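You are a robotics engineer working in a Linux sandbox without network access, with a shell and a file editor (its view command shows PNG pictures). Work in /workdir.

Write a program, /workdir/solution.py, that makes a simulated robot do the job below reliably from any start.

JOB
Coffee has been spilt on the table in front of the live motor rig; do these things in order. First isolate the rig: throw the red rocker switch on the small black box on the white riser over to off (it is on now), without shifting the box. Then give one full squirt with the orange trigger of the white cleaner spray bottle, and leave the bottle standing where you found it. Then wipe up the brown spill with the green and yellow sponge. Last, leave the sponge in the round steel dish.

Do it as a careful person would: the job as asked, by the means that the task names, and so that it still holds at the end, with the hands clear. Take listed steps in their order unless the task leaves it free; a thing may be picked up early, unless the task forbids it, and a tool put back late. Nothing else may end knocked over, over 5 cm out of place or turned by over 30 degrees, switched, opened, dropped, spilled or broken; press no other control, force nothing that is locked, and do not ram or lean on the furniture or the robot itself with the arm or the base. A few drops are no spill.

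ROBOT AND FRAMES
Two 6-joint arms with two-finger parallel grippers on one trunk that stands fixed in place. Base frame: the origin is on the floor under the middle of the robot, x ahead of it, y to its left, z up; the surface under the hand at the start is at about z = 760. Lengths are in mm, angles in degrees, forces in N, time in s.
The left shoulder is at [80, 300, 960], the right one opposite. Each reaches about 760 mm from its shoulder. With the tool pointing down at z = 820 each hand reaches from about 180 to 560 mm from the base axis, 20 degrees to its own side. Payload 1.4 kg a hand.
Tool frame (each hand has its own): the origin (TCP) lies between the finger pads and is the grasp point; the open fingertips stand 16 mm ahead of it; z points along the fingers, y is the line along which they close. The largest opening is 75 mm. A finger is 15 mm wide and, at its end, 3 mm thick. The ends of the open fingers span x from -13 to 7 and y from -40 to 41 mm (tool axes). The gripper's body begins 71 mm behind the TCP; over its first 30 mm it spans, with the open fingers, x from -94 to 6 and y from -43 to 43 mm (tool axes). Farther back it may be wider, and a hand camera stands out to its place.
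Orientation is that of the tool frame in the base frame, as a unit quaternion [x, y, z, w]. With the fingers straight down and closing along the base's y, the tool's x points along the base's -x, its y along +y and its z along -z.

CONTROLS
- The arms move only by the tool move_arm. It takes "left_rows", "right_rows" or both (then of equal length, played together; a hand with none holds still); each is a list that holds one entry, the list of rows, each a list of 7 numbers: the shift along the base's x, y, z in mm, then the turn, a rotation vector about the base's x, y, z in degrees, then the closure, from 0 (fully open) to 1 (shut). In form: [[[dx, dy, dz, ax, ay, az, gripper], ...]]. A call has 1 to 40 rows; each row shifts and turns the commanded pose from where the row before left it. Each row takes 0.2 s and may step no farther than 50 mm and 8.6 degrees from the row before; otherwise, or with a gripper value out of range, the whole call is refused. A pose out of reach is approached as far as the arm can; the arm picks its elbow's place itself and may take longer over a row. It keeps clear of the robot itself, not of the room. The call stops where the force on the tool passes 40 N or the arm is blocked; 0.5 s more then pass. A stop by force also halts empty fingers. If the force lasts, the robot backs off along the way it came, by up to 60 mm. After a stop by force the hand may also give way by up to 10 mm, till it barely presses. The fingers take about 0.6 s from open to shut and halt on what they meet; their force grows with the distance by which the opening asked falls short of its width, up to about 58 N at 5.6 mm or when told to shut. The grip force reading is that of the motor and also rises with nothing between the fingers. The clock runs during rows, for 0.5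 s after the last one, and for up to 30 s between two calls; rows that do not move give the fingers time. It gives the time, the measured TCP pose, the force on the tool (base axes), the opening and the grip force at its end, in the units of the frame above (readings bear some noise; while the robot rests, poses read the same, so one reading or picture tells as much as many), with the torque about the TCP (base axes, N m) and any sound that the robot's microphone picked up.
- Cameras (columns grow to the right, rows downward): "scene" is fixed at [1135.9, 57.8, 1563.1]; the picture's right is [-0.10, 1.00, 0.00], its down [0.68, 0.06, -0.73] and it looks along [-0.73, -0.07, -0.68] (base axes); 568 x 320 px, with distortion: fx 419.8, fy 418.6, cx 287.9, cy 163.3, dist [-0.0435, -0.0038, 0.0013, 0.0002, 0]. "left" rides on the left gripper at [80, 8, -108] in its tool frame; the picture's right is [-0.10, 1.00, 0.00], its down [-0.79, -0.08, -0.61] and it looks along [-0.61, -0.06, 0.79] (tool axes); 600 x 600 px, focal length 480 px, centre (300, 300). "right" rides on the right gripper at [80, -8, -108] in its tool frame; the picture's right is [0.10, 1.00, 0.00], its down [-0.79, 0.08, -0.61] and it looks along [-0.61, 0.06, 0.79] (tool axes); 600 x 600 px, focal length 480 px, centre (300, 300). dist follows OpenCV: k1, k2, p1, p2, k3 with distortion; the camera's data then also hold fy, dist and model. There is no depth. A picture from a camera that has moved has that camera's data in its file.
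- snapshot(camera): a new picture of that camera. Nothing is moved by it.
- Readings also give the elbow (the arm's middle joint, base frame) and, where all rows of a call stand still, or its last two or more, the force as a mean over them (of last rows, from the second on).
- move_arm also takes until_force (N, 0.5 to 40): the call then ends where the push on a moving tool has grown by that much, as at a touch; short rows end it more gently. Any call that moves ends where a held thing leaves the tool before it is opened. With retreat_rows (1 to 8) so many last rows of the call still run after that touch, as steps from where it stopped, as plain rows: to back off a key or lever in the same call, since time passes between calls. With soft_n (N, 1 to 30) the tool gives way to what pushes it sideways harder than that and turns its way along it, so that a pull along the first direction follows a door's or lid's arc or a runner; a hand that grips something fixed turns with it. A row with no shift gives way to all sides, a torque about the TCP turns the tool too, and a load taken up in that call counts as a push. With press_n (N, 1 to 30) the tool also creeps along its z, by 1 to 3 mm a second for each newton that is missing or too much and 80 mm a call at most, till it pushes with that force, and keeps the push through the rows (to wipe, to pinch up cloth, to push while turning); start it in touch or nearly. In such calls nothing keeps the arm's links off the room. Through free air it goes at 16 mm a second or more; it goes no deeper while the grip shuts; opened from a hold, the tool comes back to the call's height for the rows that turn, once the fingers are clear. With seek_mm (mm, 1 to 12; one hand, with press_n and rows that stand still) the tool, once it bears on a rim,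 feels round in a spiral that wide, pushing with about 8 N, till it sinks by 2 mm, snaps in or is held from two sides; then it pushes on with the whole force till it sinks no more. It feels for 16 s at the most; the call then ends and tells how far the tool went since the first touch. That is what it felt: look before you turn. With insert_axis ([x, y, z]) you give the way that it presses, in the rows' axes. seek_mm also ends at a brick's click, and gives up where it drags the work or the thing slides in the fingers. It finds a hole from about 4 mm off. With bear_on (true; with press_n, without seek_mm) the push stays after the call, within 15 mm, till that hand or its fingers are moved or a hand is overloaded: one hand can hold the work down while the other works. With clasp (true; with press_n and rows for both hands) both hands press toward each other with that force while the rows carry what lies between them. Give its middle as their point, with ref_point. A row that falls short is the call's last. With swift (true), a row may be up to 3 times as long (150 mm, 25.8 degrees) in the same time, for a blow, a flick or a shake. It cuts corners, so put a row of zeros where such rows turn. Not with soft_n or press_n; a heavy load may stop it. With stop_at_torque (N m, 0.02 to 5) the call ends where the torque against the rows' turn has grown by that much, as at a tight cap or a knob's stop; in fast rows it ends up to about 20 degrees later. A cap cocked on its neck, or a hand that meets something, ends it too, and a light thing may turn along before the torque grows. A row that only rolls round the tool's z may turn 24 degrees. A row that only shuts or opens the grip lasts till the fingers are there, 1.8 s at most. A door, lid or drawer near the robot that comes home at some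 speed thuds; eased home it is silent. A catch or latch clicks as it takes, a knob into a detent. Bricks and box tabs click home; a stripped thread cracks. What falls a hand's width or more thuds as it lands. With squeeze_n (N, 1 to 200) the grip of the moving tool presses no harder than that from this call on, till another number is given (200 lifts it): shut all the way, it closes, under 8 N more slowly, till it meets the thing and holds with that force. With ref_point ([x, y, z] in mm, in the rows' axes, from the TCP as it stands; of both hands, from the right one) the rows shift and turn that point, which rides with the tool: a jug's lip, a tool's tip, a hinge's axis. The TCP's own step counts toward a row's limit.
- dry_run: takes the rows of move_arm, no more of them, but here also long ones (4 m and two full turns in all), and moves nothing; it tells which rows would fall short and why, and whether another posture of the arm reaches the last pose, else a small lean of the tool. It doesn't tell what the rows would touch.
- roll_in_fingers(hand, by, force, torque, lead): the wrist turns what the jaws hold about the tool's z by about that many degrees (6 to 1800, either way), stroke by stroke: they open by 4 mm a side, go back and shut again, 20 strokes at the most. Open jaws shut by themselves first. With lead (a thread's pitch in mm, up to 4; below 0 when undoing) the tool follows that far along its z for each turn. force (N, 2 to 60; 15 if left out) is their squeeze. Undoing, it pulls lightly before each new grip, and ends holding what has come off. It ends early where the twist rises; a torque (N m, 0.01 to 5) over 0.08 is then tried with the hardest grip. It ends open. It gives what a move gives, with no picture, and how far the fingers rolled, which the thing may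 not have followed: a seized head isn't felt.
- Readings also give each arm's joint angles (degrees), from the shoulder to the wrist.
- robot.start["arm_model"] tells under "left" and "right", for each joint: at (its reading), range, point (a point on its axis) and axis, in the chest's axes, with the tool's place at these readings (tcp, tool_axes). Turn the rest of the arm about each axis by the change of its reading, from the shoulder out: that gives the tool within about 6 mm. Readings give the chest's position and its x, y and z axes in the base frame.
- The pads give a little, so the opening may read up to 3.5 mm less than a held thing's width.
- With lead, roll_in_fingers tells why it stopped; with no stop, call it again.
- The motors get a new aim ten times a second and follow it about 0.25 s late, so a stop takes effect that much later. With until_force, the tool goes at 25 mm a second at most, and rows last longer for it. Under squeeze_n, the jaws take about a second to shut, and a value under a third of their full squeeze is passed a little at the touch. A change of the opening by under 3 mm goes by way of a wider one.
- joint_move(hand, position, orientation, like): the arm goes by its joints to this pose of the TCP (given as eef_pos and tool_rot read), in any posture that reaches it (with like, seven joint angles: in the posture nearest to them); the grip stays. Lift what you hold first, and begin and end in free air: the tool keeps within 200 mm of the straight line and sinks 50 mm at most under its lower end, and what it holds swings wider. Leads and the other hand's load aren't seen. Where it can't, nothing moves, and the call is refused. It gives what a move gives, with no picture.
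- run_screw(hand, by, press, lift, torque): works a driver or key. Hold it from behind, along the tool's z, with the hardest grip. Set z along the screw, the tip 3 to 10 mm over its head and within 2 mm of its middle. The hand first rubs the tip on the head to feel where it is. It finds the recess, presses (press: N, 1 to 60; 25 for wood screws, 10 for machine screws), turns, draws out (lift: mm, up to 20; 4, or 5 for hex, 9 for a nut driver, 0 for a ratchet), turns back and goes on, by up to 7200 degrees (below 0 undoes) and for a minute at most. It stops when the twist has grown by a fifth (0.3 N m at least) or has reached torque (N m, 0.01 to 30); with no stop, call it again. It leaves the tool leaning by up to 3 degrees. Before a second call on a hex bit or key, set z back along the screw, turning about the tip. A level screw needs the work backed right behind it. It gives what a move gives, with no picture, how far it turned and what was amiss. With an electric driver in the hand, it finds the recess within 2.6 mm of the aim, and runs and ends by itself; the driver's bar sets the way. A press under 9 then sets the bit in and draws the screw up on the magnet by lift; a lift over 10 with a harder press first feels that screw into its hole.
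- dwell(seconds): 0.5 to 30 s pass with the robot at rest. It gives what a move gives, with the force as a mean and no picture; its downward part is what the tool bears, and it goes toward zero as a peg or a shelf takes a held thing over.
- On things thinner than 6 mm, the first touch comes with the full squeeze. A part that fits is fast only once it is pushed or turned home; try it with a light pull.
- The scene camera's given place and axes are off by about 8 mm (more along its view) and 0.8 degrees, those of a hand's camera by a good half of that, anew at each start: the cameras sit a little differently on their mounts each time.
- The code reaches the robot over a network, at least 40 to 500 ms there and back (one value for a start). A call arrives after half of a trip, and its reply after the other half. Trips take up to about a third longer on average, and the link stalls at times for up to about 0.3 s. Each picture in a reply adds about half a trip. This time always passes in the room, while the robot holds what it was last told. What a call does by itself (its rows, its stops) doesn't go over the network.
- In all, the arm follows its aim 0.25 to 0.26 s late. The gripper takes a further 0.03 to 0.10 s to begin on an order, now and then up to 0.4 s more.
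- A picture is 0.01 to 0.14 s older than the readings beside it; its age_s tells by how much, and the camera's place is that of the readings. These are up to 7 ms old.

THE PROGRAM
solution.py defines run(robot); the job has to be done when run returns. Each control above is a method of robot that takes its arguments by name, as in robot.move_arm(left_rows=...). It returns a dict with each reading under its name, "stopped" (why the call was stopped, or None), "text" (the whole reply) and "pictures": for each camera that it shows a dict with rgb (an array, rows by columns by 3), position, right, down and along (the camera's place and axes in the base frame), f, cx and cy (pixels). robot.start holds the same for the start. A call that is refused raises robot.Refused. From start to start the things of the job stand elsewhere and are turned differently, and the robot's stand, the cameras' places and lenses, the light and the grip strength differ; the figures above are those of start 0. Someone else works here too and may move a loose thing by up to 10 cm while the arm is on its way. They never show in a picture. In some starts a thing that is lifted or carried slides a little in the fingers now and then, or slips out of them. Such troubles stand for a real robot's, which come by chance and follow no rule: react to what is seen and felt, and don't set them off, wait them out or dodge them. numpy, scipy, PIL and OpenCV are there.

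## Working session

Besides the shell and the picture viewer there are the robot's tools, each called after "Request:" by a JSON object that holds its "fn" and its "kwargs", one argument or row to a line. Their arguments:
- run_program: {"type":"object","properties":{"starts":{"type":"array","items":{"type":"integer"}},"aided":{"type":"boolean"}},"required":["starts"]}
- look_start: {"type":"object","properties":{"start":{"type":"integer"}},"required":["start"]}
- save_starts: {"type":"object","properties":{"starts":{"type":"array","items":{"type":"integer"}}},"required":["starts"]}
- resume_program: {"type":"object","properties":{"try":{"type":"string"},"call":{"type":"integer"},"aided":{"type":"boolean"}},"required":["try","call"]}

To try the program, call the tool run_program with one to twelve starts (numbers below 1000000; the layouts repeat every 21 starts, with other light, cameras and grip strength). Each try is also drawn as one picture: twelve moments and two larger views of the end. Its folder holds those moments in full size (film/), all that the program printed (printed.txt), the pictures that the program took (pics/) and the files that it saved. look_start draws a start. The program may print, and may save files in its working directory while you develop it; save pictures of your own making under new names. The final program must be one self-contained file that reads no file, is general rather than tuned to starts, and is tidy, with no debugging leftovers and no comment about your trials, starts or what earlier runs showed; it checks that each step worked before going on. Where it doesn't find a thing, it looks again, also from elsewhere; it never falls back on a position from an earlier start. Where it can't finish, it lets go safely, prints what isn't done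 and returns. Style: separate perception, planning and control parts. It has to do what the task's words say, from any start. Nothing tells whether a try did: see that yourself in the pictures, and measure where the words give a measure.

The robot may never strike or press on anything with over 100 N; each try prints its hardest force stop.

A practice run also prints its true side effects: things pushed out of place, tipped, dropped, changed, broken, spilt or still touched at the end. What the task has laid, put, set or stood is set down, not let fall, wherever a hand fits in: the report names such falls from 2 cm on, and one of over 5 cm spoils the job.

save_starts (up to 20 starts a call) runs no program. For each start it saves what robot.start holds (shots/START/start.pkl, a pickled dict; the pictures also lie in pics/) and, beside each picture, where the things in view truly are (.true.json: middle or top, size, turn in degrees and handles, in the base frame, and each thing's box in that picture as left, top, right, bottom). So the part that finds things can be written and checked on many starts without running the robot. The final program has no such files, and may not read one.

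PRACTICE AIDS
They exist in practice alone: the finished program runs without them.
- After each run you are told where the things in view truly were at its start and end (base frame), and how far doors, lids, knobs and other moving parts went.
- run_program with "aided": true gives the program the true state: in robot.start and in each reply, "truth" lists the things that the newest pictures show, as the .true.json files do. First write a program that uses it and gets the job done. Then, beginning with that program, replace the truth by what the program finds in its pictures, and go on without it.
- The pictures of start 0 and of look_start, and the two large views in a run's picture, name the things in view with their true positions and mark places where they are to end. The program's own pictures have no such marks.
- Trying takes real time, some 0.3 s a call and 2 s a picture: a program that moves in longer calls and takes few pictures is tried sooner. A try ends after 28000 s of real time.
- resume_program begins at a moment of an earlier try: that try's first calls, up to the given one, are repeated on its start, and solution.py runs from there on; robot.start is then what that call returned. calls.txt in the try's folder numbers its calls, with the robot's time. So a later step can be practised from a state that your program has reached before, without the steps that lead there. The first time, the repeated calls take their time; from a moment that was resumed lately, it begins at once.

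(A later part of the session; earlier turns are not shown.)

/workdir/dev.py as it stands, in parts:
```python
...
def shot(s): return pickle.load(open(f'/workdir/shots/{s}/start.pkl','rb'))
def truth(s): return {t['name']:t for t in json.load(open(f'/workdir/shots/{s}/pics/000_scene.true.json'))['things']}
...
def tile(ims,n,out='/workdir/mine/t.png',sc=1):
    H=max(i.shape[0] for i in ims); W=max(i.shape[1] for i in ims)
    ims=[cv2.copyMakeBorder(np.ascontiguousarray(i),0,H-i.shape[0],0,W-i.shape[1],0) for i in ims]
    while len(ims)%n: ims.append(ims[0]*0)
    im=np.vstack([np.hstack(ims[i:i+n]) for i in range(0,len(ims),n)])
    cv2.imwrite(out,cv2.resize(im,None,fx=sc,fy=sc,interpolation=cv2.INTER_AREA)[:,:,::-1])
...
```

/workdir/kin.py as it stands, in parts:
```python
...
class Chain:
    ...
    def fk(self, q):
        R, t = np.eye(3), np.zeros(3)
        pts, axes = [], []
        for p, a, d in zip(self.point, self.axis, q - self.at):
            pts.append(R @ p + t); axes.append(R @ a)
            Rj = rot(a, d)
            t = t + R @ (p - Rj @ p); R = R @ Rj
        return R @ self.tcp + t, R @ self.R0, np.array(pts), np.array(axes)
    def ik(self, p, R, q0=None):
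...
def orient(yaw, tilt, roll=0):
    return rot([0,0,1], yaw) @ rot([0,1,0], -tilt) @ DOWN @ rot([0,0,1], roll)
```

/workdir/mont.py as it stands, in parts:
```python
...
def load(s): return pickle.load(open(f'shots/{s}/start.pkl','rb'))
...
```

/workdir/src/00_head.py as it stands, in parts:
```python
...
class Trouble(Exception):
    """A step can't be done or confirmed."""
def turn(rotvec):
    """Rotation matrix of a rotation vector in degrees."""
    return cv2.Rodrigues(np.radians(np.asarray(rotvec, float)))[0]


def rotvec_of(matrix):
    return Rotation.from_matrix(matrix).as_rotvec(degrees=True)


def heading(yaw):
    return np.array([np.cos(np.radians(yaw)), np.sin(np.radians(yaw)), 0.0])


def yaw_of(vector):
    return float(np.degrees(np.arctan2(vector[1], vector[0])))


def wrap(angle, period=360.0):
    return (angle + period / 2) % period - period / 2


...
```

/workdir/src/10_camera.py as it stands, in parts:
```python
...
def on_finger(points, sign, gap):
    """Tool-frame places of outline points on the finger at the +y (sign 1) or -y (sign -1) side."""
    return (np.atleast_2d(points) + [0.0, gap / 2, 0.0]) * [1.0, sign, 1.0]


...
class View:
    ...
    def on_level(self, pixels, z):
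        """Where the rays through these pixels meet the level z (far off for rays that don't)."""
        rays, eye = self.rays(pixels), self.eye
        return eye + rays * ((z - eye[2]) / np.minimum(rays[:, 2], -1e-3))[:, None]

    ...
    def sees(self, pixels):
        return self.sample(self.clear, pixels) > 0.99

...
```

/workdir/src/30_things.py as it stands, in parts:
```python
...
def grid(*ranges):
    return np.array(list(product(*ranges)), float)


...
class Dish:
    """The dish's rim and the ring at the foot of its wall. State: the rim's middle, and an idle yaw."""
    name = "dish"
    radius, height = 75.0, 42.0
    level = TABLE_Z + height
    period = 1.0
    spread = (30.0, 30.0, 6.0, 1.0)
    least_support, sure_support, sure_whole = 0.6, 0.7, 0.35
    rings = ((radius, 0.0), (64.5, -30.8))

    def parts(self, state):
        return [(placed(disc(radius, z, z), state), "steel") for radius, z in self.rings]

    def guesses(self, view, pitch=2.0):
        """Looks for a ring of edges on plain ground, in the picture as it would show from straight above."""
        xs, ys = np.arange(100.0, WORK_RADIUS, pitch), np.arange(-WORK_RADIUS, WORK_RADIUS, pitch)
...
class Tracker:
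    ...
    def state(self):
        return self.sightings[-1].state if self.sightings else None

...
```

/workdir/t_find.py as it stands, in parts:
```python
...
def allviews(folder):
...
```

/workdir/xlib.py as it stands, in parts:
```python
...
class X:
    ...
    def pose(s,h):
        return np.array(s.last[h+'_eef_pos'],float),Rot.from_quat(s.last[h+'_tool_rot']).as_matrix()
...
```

```bash
cd /workdir; sed -i 's/least_support, sure_support, sure_whole = 0.6, 0.7, 0.35/least_support, sure_support, sure_whole = 0.6, 0.8, 0.35/' src/30_things.py
cat > t2.py <<'E'
from t_find import *
for f in sorted(glob.glob('runs/00[358]*')):
    for k,(h,v,T) in enumerate(allviews(f)):
        mask=cv2.morphologyEx((v.colours.match['brown']*v.clear>.5).astype(np.uint8),cv2.MORPH_OPEN,np.ones((3,3),np.uint8))
        for c in cv2.findContours(mask,cv2.RETR_EXTERNAL,cv2.CHAIN_APPROX_NONE)[0]:
            if len(c)<20: continue
            o=v.on_level(c[:,0].astype(float),TABLE_Z); a=cv2.contourArea(o[:,:2].astype(np.float32))
            if not 1000<a<20000 or np.hypot(*o.mean(0)[:2])>850: continue
            m=cv2.drawContours(np.zeros_like(mask),[c],0,1,-1); inner=cv2.erode(m,None,iterations=2)>0
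            ring=(cv2.dilate(m,None,iterations=8)-cv2.dilate(m,None,iterations=4))>0
            if inner.sum()<20: continue
            L=v.colours.light; rgb=v.rgb[inner].mean(0)
            print(f[5:],k,o.mean(0)[:2],int(a),'sol %.2f'%(cv2.contourArea(c)/cv2.contourArea(cv2.convexHull(c))),'std %.2f'%np.log(L[inner]).std(),'dark %.2f'%(np.median(L[inner])/np.median(L[ring])),'ring %.2f'%np.mean((np.abs(v.colours.warmth[ring])<.25)&(L[ring]>.5)),'clear %.2f'%v.clear[ring].mean())
E
python3 t2.py > mine/o.txt; wc -l mine/o.txt; awk '{for(i=1;i<=NF;i++) if($i=="std") s=$(i+1); if (s<0.14) print}' mine/o.txt | cut -c1-110 | head -70
```

```text
115 mine/o.txt
003_start0 1 [ 515.1 -306.6] 1655 sol 0.59 std 0.12 dark 0.59 ring 0.51 clear 1.00
003_start0 1 [435.2 -72.4] 5022 sol 0.90 std 0.09 dark 0.30 ring 0.95 clear 0.91
003_start0 2 [ 527.5 -318.9] 1602 sol 0.60 std 0.12 dark 0.57 ring 0.42 clear 1.00
003_start0 2 [445.  -77.9] 5264 sol 0.90 std 0.11 dark 0.31 ring 1.00 clear 1.00
003_start0 3 [441.7 -42.7] 5562 sol 0.91 std 0.13 dark 0.29 ring 0.95 clear 0.91
003_start0 4 [ 571.6 -285.6] 1254 sol 0.88 std 0.10 dark 0.60 ring 0.91 clear 1.00
003_start0 4 [454.2 -66. ] 5059 sol 0.93 std 0.09 dark 0.32 ring 1.00 clear 1.00
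005_start1 13 [398.7 -16.3] 5340 sol 0.90 std 0.08 dark 0.31 ring 0.95 clear 0.93
005_start1 13 [ 507.6 -250. ] 1815 sol 0.56 std 0.09 dark 0.58 ring 0.47 clear 1.00
005_start1 14 [409.7  25.1] 2522 sol 0.88 std 0.10 dark 0.34 ring 0.74 clear 0.72
005_start1 15 [413.8  33. ] 1575 sol 0.91 std 0.11 dark 0.34 ring 0.71 clear 0.69
005_start1 16 [417.   38.1] 1010 sol 0.92 std 0.11 dark 0.35 ring 0.72 clear 0.69
008_start12 2 [ 605.4 -189.1] 5396 sol 0.74 std 0.12 dark 0.58 ring 0.62 clear 0.79
008_start12 2 [ 534.6 -203.7] 1518 sol 0.71 std 0.10 dark 0.55 ring 0.49 clear 0.89
008_start12 2 [417.9  18.7] 5747 sol 0.82 std 0.09 dark 0.30 ring 0.85 clear 0.83
008_start12 4 [404.2  28.8] 5103 sol 0.90 std 0.10 dark 0.29 ring 0.93 clear 0.90
008_start12 5 [419.2  32.3] 3386 sol 0.91 std 0.10 dark 0.30 ring 1.00 clear 1.00
008_start12 6 [ 544.6 -274.6] 3465 sol 0.91 std 0.09 dark 0.85 ring 0.40 clear 0.75
008_start12 6 [ 503.4 -218.9] 1296 sol 0.75 std 0.05 dark 0.58 ring 0.71 clear 0.97
008_start12 6 [414.7  18.5] 5626 sol 0.90 std 0.09 dark 0.30 ring 1.00 clear 1.00
008_start12 7 [ 580.2 -334. ] 6484 sol 0.76 std 0.09 dark 0.62 ring 0.84 clear 1.00
008_start12 7 [ 513.  -238.7] 1445 sol 0.73 std 0.08 dark 0.57 ring 0.79 clear 1.00
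008_start12 8 [430.4  39.1] 1231 sol 0.86 std 0.12 dark 0.30 ring 1.00 clear 1.00
008_start15 2 [ 548.3 -190.4] 2136 sol 0.67 std 0.11 dark 0.59 ring 0.49 clear 0.86
008_start15 2 [446.7  55.6] 3722 sol 0.96 std 0.10 dark 0.29 ring 0.72 clear 0.68
008_start15 3 [ 679.5 -163.2] 1843 sol 0.51 std 0.09 dark 0.61 ring 1.00 clear 1.00
008_start15 5 [477.7  61.1] 5990 sol 0.96 std 0.12 dark 0.29 ring 1.00 clear 1.00
008_start15 6 [483.3  49. ] 6344 sol 0.96 std 0.11 dark 0.30 ring 1.00 clear 1.00
008_start15 7 [ 681.3 -328.4] 9751 sol 0.77 std 0.11 dark 0.61 ring 0.81 clear 1.00
008_start15 7 [ 591.9 -227.8] 2128 sol 0.72 std 0.07 dark 0.54 ring 0.73 clear 1.00
008_start17 2 [336.4  41.8] 5497 sol 0.91 std 0.09 dark 0.28 ring 1.00 clear 1.00
008_start17 4 [391.6  15.5] 6173 sol 0.94 std 0.10 dark 0.30 ring 0.88 clear 0.83
008_start17 5 [408.3  37.4] 2928 sol 0.91 std 0.10 dark 0.31 ring 1.00 clear 1.00
008_start17 6 [ 545.8 -402.3] 6798 sol 0.81 std 0.12 dark 0.77 ring 0.42 clear 0.64
008_start17 6 [ 486.1 -309.9] 1877 sol 0.70 std 0.10 dark 0.58 ring 0.70 clear 1.00
008_start17 6 [386.6  -5.8] 7391 sol 0.90 std 0.11 dark 0.30 ring 1.00 clear 1.00
008_start17 7 [ 560.2 -378.5] 1037 sol 0.93 std 0.08 dark 0.60 ring 1.00 clear 1.00
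008_start2 2 [ 563.2 -200.2] 4301 sol 0.75 std 0.13 dark 0.56 ring 0.61 clear 0.80
008_start2 2 [ 498.5 -226.5] 1498 sol 0.59 std 0.10 dark 0.60 ring 0.38 clear 0.89
008_start2 2 [411.8  14.7] 5715 sol 0.84 std 0.09 dark 0.30 ring 0.88 clear 0.84
008_start2 4 [405.4  -1.7] 5488 sol 0.92 std 0.09 dark 0.29 ring 1.00 clear 1.00
008_start2 5 [414.1  29.5] 1743 sol 0.91 std 0.10 dark 0.31 ring 1.00 clear 1.00
008_start2 6 [ 551.7 -347.5] 6209 sol 0.76 std 0.11 dark 0.71 ring 0.63 clear 0.81
008_start2 6 [ 490.9 -262.2] 1570 sol 0.73 std 0.05 dark 0.57 ring 0.68 clear 1.00
008_start2 6 [411.9  -6.3] 6079 sol 0.90 std 0.10 dark 0.30 ring 1.00 clear 1.00
008_start2 7 [ 499.9 -248.7] 1205 sol 0.80 std 0.07 dark 0.50 ring 0.81 clear 1.00
008_start20 2 [376.5 -32.6] 6399 sol 0.95 std 0.10 dark 0.32 ring 1.00 clear 1.00
008_start20 2 [ 443.5 -289.4] 1548 sol 0.54 std 0.11 dark 0.54 ring 0.40 clear 1.00
008_start20 4 [354.1  -6. ] 1762 sol 0.95 std 0.11 dark 0.32 ring 0.83 clear 1.00
008_start20 6 [ 494.4 -364. ] 4426 sol 0.78 std 0.10 dark 0.58 ring 0.73 clear 1.00
008_start20 6 [ 445.1 -284.1] 1168 sol 0.76 std 0.10 dark 0.61 ring 0.58 clear 1.00
008_start20 6 [363.6 -39.6] 5666 sol 0.96 std 0.11 dark 0.30 ring 1.00 clear 1.00
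008_start5 2 [ 540.5 -208.4] 1928 sol 0.75 std 0.11 dark 0.57 ring 0.63 clear 0.71
008_start5 2 [ 548.4 -288.5] 1686 sol 0.76 std 0.10 dark 0.76 ring 0.49 clear 0.63
008_start5 2 [ 488.2 -256.3] 1723 sol 0.54 std 0.10 dark 0.57 ring 0.42 clear 0.92
008_start5 2 [386.7 -24.4] 4995 sol 0.95 std 0.11 dark 0.30 ring 1.00 clear 0.99
008_start5 4 [414.1  23.6] 5326 sol 0.96 std 0.10 dark 0.30 ring 1.00 clear 1.00
008_start5 5 [431.7  17.6] 3976 sol 0.97 std 0.11 dark 0.31 ring 1.00 clear 1.00
008_start5 6 [ 570.4 -299.7] 3697 sol 0.93 std 0.10 dark 0.87 ring 0.32 clear 0.70
008_start5 6 [ 524.7 -239.3] 1514 sol 0.76 std 0.05 dark 0.58 ring 0.69 clear 0.93
008_start5 6 [419.9  10.2] 5816 sol 0.96 std 0.12 dark 0.30 ring 1.00 clear 1.00
008_start5 7 [ 611.2 -387.2] 8179 sol 0.76 std 0.09 dark 0.63 ring 0.83 clear 1.00
008_start5 7 [ 533.2 -278.6] 1768 sol 0.73 std 0.09 dark 0.58 ring 0.76 clear 1.00
008_start6 2 [ 496.8 -303.9] 1874 sol 0.67 std 0.10 dark 0.51 ring 0.52 clear 0.94
008_start6 2 [396.8 -64. ] 5342 sol 0.96 std 0.11 dark 0.30 ring 1.00 clear 1.00
008_start6 4 [381.4  -8.4] 2311 sol 0.95 std 0.11 dark 0.30 ring 1.00 clear 1.00
008_start6 6 [ 516.3 -328.9] 4678 sol 0.74 std 0.08 dark 0.59 ring 0.81 clear 1.00
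008_start6 6 [ 464.6 -249.9] 1229 sol 0.78 std 0.07 dark 0.57 ring 0.70 clear 1.00
008_start6 6 [396.2 -20.8] 5071 sol 0.96 std 0.12 dark 0.29 ring 1.00 clear 1.00
008_start6 7 [ 524.  -298.2] 1877 sol 0.86 std 0.07 dark 0.57 ring 1.00 clear 1.00
```

```bash
cd /workdir; python3 - <<'E'
from dev import *
exec(open('kin.py').read())
s=shot(0)
for h in SIDES:
    c=Chain(s,h); print(c.live,c.at,c.range.T); print(c.point); print(c.axis); print(c.tcp); print((c.point-c.tcp)@c.R0)
for i in (1,2,3): print(shot(i)['chest position'],np.array(shot(i)['chest axes']).round(3).tolist(),shot(i)['left_eef_pos'],shot(i)['right_eef_pos'])
c=Chain(s,'right')
for p,yaw,t in (([588,-110,890],20,30),([688,-10,890],25,55),([638,-60,890],22,45)):
    q,e=c.ik(np.array(p,float),orient(yaw,t)); pp,R,pts,ax=c.fk(q); J=np.cross(ax,pp-pts).T
    for K in ([80,80,80,10,10,10],[80,80,80,40,10,10]):
        C=J@np.diag(1/np.array(K,float))@J.T/1000; print(q,e.round(1),(C@[0,0,1]),'mm/N', np.diag(C))
E
ls runs/007_start1 runs/007_start1/film | head -30
```

```text
[0, 1, 3, 4, 5, 6] [-0.2 26.7 93.3 59.9 89.6 -0.3] [[-148.  -88.    2.  -88.    2. -118.]
 [ 173.  118.  175.   88.  178.  118.]]
[[  60.   299.9  919.1]
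 [  80.   299.9  960. ]
 [ 198.6  300.3 1195.8]
 [ 440.8  301.1 1125.2]
 [ 480.4  301.3 1051.3]
 [ 440.9  300.9 1015.9]]
[[ 0.  0. -1.]
 [-0.  1.  0.]
 [-0.  1.  0.]
 [-0.  1.  0.]
 [ 1.  0.  0.]
 [-0.  0.  1.]]
[397.1 300.2 884.9]
[[ 337.1   -1.2  -34.7]
 [ 317.    -1.4  -75.5]
 [ 198.1   -2.3 -311.2]
 [ -44.    -0.6 -240.2]
 [ -83.5    0.2 -166.3]
 [ -44.    -0.1 -130.9]]
[0, 1, 3, 4, 5, 6] [ -0.3   8.  118.4  54.1  90.4  -0.3] [[-148.  -88.    2.  -88.    2. -118.]
 [ 173.  118.  175.   88.  178.  118.]]
[[  60.  -300.1  919.1]
 [  80.  -300.2  960. ]
 [ 116.8 -300.4 1221.4]
 [ 349.6 -301.6 1124.2]
 [ 388.4 -301.8 1049.8]
 [ 348.6 -301.8 1014.9]]
[[ 0.  0.  1.]
 [ 0.  1.  0.]
 [ 0.  1.  0.]
 [ 0.  1.  0.]
 [-1.  0.  0.]
 [-0. -0. -1.]]
[ 303.3 -302.7  884.3]
[[ 243.6    2.4  -32.5]
 [ 224.     2.1  -73.6]
 [ 189.7    0.1 -335.3]
 [ -44.    -0.5 -240.3]
 [ -83.5   -0.2 -166.3]
 [ -44.1    0.  -131. ]]
[0.0, 0.0, 959.9] [[1.0, 0.0, 0.0], [0.0, 1.0, 0.0], [0.0, 0.0, 1.0]] [396.6, 298.5, 885.0] [306.2, -302.0, 884.5]
[0.0, 0.0, 959.8] [[1.0, 0.0, 0.0], [0.0, 1.0, 0.0], [0.0, 0.0, 1.0]] [397.4, 298.4, 885.1] [307.0, -300.0, 884.8]
[-0.2, -0.1, 960.0] [[1.0, 0.0, 0.0], [0.0, 1.0, 0.0], [0.0, 0.0, 1.0]] [392.6, 297.7, 892.2] [397.5, -300.4, 884.4]
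[19.8 51.6 53.1 45.3 89.9 -0.2] 0.0 [3.1 1.1 5.7] mm/N [6.1 6.8 5.7]
[19.8 51.6 53.1 45.3 89.9 -0.2] 0.0 [1.8 0.7 5.2] mm/N [2.6 6.3 5.2]
[24.8 70.1 30.4 24.4 89.8 -0.1] 0.0 [ 4.   1.9 10.8] mm/N [ 4.4  8.  10.8]
[24.8 70.1 30.4 24.4 89.8 -0.1] 0.0 [2.  0.9 8.6] mm/N [2.5 7.6 8.6]
[22.7 54.8 53.8 26.4 90.5  0.5] 0.0 [4.1 1.7 8.4] mm/N [5.2 7.4 8.4]
[22.7 54.8 53.8 26.4 90.5  0.5] 0.0 [2.1 0.9 7. ] mm/N [2.6 7.  7. ]
runs/007_start1:
calls.txt
film
film.png
log.pkl
pics
printed.txt
solution.py

runs/007_start1/film:
00_83s.png
01_88s.png
02_88s.png
03_91s.png
04_91s.png
05_97s.png
06_97s.png
07_102s.png
08_102s.png
09_108s.png
10_108s.png
11_111s.png
```

```bash
cd /workdir; cat > src/35_spill.py <<'E'


# ======================================================================================
# Perception: the spill
# ======================================================================================

@dataclass
class Spill:
    """The outline of a patch on the table, and whether all of it was in sight."""
    outline: np.ndarray
    whole: bool

    @property
    def middle(self):
        return (self.outline.min(axis=0) + self.outline.max(axis=0)) / 2


def find_spill(view):
    """The largest dark brown patch that lies on plain table, or None."""
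    colours, best, best_area = view.colours, None, 800.0
    mask = (colours.match["brown"] * view.clear > 0.5).astype(np.uint8)
    mask = cv2.morphologyEx(mask, cv2.MORPH_OPEN, np.ones((3, 3), np.uint8))
    for contour in cv2.findContours(mask, cv2.RETR_EXTERNAL, cv2.CHAIN_APPROX_NONE)[0]:
        pixels = contour[:, 0].astype(float)
        outline = view.on_level(pixels, TABLE_Z)
        area = cv2.contourArea(outline[:, :2].astype(np.float32))
        if not best_area < area < 30000.0 or np.hypot(*outline.mean(axis=0)[:2]) > WORK_RADIUS:
            continue
        patch = cv2.drawContours(np.zeros_like(mask), [contour], 0, 1, cv2.FILLED)
        ring = cv2.dilate(patch, None, iterations=8) > cv2.dilate(patch, None, iterations=4)
        ring &= view.clear > 0
        if ring.sum() < 20:
            continue
        plain = np.mean((np.abs(colours.warmth[ring]) < 0.25) & (colours.light[ring] > 0.4))
        if plain > 0.75 and np.median(colours.light[patch > 0]) < 0.45 * np.median(colours.light[ring]):
            whole = view.sees((pixels[:, None] + grid((-2, 2), (-2, 2))).reshape(-1, 2)).all()
            best, best_area = Spill(outline, bool(whole)), area
    return best
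E
cat > src/40_reach.py <<'E'


# ======================================================================================
# Planning: what the arms can reach, and what is in their way
# ======================================================================================

FINGERS_DOWN = np.diag([-1.0, 1.0, -1.0])
# Joint stiffness in N mm per radian, from the shoulder to the wrist.
STIFFNESS = np.array([80.0, 80.0, 80.0, 10.0, 10.0, 10.0]) * 1000.0
# Balls (x, y, z, radius) that cover the gripper's body and its camera, in the tool frame.
HAND_BALLS = np.array([*[(x, y, -92.0, 24.0) for x in (-72.0, -44.0, -16.0) for y in (-24.0, 24.0)],
                       (-44.0, 0.0, -125.0, 36.0), (30.0, 0.0, -118.0, 22.0), (84.0, 0.0, -114.0, 32.0)])
# Balls that cover one finger, with y counted outward from its pad.
FINGER_BALLS = np.array([(0.0, 1.0, 10.0, 6.0), (-8.0, 2.0, -10.0, 12.0), (-8.0, 4.0, -40.0, 15.0),
                         (-30.0, 4.0, -42.0, 15.0)])


@dataclass
class Pose:
    place: np.ndarray
    rot: np.ndarray

    def shifted(self, shift):
        return Pose(self.place + shift, self.rot)

    def point(self, in_tool):
        return self.place + np.asarray(in_tool, float) @ self.rot.T

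    def toward(self, other, share):
        return Pose(self.place + share * (other.place - self.place),
                    turn(share * rotvec_of(other.rot @ self.rot.T)) @ self.rot)

    def steps_to(self, other, shift, swing):
        """The number of steps of at most this shift and swing that lead to the other pose."""
        return int(np.ceil(max(np.linalg.norm(other.place - self.place) / shift,
                               np.linalg.norm(rotvec_of(other.rot @ self.rot.T)) / swing, 1.0)))


def facing(yaw, tilt, cant=0.0):
    """Fingers tilted from straight down toward this yaw, and canted sideways; they close across the yaw."""
    return turn(UP * yaw) @ turn(X_AXIS * cant) @ turn(-Y_AXIS * tilt) @ FINGERS_DOWN


class Chain:
    """One arm's kinematics, worked for many postures at once."""

    def __init__(self, start, side):
        model = start["arm_model"][side]
        self.live = [k for k, axis in enumerate(model["axis"]) if np.linalg.norm(axis) > 0.5]
        chest, origin = np.array(start["chest axes"], float), np.array(start["chest position"], float)
        self.at = np.array(model["at"], float)[self.live]
        self.low, self.high = np.array(model["range"], float)[self.live].T
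        self.points = np.array(model["point"], float)[self.live] @ chest + origin
        axes = np.array(model["axis"], float)[self.live] @ chest
        self.axes = axes / np.linalg.norm(axes, axis=1, keepdims=True)
        self.tcp = np.array(model["tcp"], float) @ chest + origin
        self.rot = Rotation.from_matrix((np.array(model["tool_axes"], float) @ chest).T).as_matrix()
        self.shoulder = self.points[0]

    def bearing(self, place):
        return yaw_of(np.asarray(place)[:3] - self.shoulder)

    def forward(self, angles):
        """The tool's places and turns, and the joints' points and axes, at these postures."""
        rot, shift = np.tile(np.eye(3), (len(angles), 1, 1)), np.zeros((len(angles), 3))
        points, axes = [], []
        for point, axis, change in zip(self.points, self.axes, (angles - self.at).T):
            points.append(rot @ point + shift)
            axes.append(rot @ axis)
            rot = rot @ Rotation.from_rotvec(np.outer(change, axis), degrees=True).as_matrix()
            shift = points[-1] - rot @ point
        return rot @ self.tcp + shift, rot @ self.rot, np.stack(points, axis=1), np.stack(axes, axis=1)

    def solve(self, poses):
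        """Postures for these poses, and the degrees each keeps from the joints' limits (below 0: out of reach)."""
        places, rots = np.array([pose.place for pose in poses]), np.array([pose.rot for pose in poses])
        angles = np.tile(self.at, (len(poses), 1))
        for _ in range(40):
            place, rot, points, axes = self.forward(angles)
            miss = np.c_[places - place, 200.0 * Rotation.from_matrix(rots @ rot.transpose(0, 2, 1)).as_rotvec()]
            slope = np.concatenate([np.cross(axes, place[:, None] - points), 200.0 * axes], axis=2)
            normal = slope @ slope.transpose(0, 2, 1) + 200.0 * np.eye(len(self.at))
            change = np.degrees(np.linalg.solve(normal, slope @ miss[:, :, None])[:, :, 0])
            change /= np.maximum(np.abs(change).max(axis=1, keepdims=True) / 15.0, 1.0)
            angles = np.clip(angles + change, self.low, self.high)
        low = self.low + [0.0, 0.0, 22.0, 0.0, 0.0, 0.0]  # The elbow is all but straight short of its limit.
        spare = np.minimum(angles - low, self.high - angles).min(axis=1)
        miss = np.linalg.norm(miss, axis=1)
        return angles, np.where(miss < 1.0, spare, np.minimum(spare, 0.0) - miss)

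    def give(self, pose):
        """How many mm the soft joints let the tool give way for each N on it (a matrix)."""
        place, _, points, axes = self.forward(self.solve([pose])[0])
        slope = np.cross(axes[0], place - points[0])
        return slope.T @ (slope / STIFFNESS[:, None])

    def balls(self, angles, gap):
        """Middles (posture, ball, xyz) and radii of balls that cover the forearm and the hand."""
        place, rot, points, _ = self.forward(angles)
        hand = np.vstack([HAND_BALLS, *[np.c_[on_finger(FINGER_BALLS[:, :3], sign, gap), FINGER_BALLS[:, 3]]
                                        for sign in (-1, 1)]])
        forearm = [points[:, 2] + share * (points[:, 3] - points[:, 2]) for share in np.linspace(0.2, 1.0, 6)]
        links = np.stack([*forearm, points[:, 4], (points[:, 3] + points[:, 5]) / 2], axis=1)
        middles = np.concatenate([links, place[:, None] + hand[:, :3] @ rot.transpose(0, 2, 1)], axis=1)
        return middles, np.r_[np.full(links.shape[1], 38.0), hand[:, 3]]


@dataclass
class Block:
    """An upright slab with rounded corners, which the arms keep off."""
    middle: np.ndarray
    yaw: float
    length: float
    width: float
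    radius: float
    bottom: float
    top: float

    def distance(self, points):
        local = (points - self.middle) @ turn(UP * self.yaw)
        beyond = np.abs(local[..., :2]) - [self.length / 2 - self.radius, self.width / 2 - self.radius]
        beside = np.linalg.norm(np.maximum(beyond, 0.0), axis=-1) + np.minimum(beyond.max(axis=-1), 0.0) - self.radius
        above = np.maximum(points[..., 2] - self.top, self.bottom - points[..., 2])
        outside = np.hypot(np.maximum(beside, 0.0), np.maximum(above, 0.0))
        return outside + np.minimum(np.maximum(beside, above), 0.0)


def blocks_of(thing, state):
    """The room that a thing takes up; the switch stands for the riser and the rig behind it, too."""
    place, yaw = state[:3], state[3]
    if thing is BOTTLE:
        return [Block(place, yaw, 111.0, 58.0, 25.0, TABLE_Z, TABLE_Z + 150.0),
                Block(place, yaw, 66.0, 44.0, 22.0, TABLE_Z, TABLE_Z + 185.0),
                Block(place + 9.0 * heading(yaw), yaw, 100.0, 34.0, 10.0, thing.level - 20.0, thing.level + 52.0)]
    if thing is SWITCH:
        away = yaw_of(place) + wrap(yaw + 90.0 - yaw_of(place), 180.0)
        middle = place - 90.0 * heading(away + 90.0)
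        return [Block(place, yaw, 70.0, 32.0, 4.0, TABLE_Z, place[2] + 6.0),
                Block(middle + 150.0 * heading(away), away, 400.0, 600.0, 0.0, TABLE_Z, place[2] - 20.0),
                Block(middle + 220.0 * heading(away), away, 260.0, 600.0, 0.0, TABLE_Z, place[2] + 150.0)]
    if thing is DISH:
        return [Block(place, 0.0, 2 * thing.radius, 2 * thing.radius, thing.radius, TABLE_Z, thing.level)]
    return [Block(place, yaw, thing.length, thing.width, 8.0, TABLE_Z, thing.level)]


def trunk_blocks(chains):
    return [Block(np.zeros(3), 0.0, 180.0, 600.0, 0.0, 0.0, 1400.0),
            *[Block(chain.shoulder, 0.0, 120.0, 120.0, 60.0, 0.0, 1020.0) for chain in chains]]


@dataclass
class Space:
    """One arm among the things in its way. `load` lists balls (x, y, z, radius) of what it holds."""
    chain: Chain
    blocks: list
    gap: float = FULL_GAP
    load: np.ndarray = field(default_factory=lambda: np.zeros((0, 4)))

    def margins(self, poses):
        """For each pose, the degrees left to the joints' limits and the mm left to the nearest block."""
        angles, spare = self.chain.solve(poses)
        middles, radii = self.chain.balls(angles, self.gap)
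        middles = np.concatenate([middles, np.array([pose.point(self.load[:, :3]) for pose in poses])], axis=1)
        radii = np.r_[radii, self.load[:, 3]]
        return spare, np.min([(block.distance(middles) - radii).min(axis=1) for block in self.blocks], axis=0)

    def ease(self, plans):
        """For each plan (a list of poses): 1 if it has room and reach to spare, below 0 if it lacks either."""
        spare, room = self.margins([pose for plan in plans for pose in plan])
        ease = np.minimum(np.minimum(spare / 14.0, room / 35.0), 1.0)
        return np.array([part.min() for part in np.split(ease, np.cumsum([len(plan) for plan in plans])[:-1])])

    def route(self, start, goal):
        """Poses that lead to the goal: straight, or drawn up and back where something is in the way."""
        def aside(pose, up, back):
            return pose.shifted(up * UP - back * heading(self.chain.bearing(pose.place)))

        routes, costs = [[goal]], [0.0]
        for up, back in product((0.0, 50.0, 110.0), (-50.0, 0.0, 70.0, 150.0)):
            for vias in ([start.toward(goal, 0.5)], [start], [goal], [start, goal]):
                routes.append([aside(via, up, back) for via in vias] + [goal])
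                costs.append(0.1 + 0.05 * len(vias) + (up + abs(back)) / 1000.0)
        plans = [[a.toward(b, share) for a, b in zip([start] + route, route)
                  for share in np.linspace(0.0, 1.0, a.steps_to(b, 35.0, 15.0) + 1)[1:]] for route in routes]
        enough = min(0.7, *self.ease([[start], [goal]])) - 0.05
        if self.ease(plans[:1])[0] >= enough:
            return routes[0]
        ease = self.ease(plans)
        best = int(np.argmax(3.0 * np.minimum(ease, enough) - costs))
        if ease[best] < min(enough, 0.0) - 0.1:
            raise Trouble("there is no clear way for the arm")
        return routes[best]
E
cat > t3.py <<'E'
from dev import *
import time
s0=shot(0); ch={h:Chain(s0,h) for h in SIDES}
TIP=np.array([5.5,0,16.])
seen=set()
for s in range(21):
    T=truth(s)
    if 'red motor switch' not in T: continue
    sw=np.r_[T['red motor switch']['centre'][:2],876,90.,12]
    if tuple(sw[:2]) in seen: continue
    seen.add(tuple(sw[:2]))
    b=np.r_[sw[:2]+[-138,-177],979,90.]
    blocks=trunk_blocks(ch.values())+blocks_of(BOTTLE,b)+blocks_of(SWITCH,sw)[2:]
    out=[]
    for h in SIDES:
        sp=Space(ch[h],blocks,0.); c=[];plans=[]
        for dy,t in product(range(-30,31,10),range(25,76,5)):
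            yaw=ch[h].bearing(sw)+dy; R=facing(yaw,t); p=Pose(sw[:3]+[0,8.5,6]-R@TIP,R)
            c.append((dy,t)); plans.append([p.shifted(-20*UP),p,p.shifted(45*UP-35*heading(yaw)),p.shifted(75*UP-90*heading(yaw))])
        t0=time.time(); e=sp.ease(plans); k=np.argmax(e-np.array([.01*abs(t-35)+.003*abs(d) for d,t in c])); a,r=sp.margins(plans[k])
        out.append(f'{h} {c[k]} ease {e[k]:.2f} spare {a.min():.0f} room {r.min():.0f} ({time.time()-t0:.2f}s)')
    print(sw[:2],*out)
E
python3 t3.py
```

```text
[ 688. -110.] left (0, 70) ease 1.00 spare 14 room 87 (0.05s) right (0, 50) ease 0.99 spare 26 room 35 (0.04s)
[638. -60.] left (0, 55) ease 1.00 spare 28 room 85 (0.04s) right (-10, 45) ease 1.00 spare 29 room 48 (0.04s)
[638. -10.] left (0, 45) ease 0.98 spare 14 room 74 (0.04s) right (-10, 50) ease 1.00 spare 30 room 35 (0.05s)
[ 638. -110.] left (0, 60) ease 1.00 spare 22 room 85 (0.04s) right (0, 40) ease 1.00 spare 28 room 39 (0.05s)
[688. -10.] left (0, 60) ease 1.00 spare 28 room 86 (0.05s) right (-10, 60) ease 1.00 spare 26 room 35 (0.04s)
[688. -60.] left (0, 65) ease 1.00 spare 23 room 86 (0.05s) right (-10, 55) ease 1.00 spare 27 room 48 (0.05s)
[ 588. -110.] left (0, 50) ease 1.00 spare 23 room 77 (0.05s) right (0, 35) ease 1.00 spare 41 room 38 (0.05s)
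[588. -10.] left (0, 40) ease 1.00 spare 30 room 63 (0.05s) right (-10, 40) ease 1.00 spare 29 room 38 (0.04s)
```

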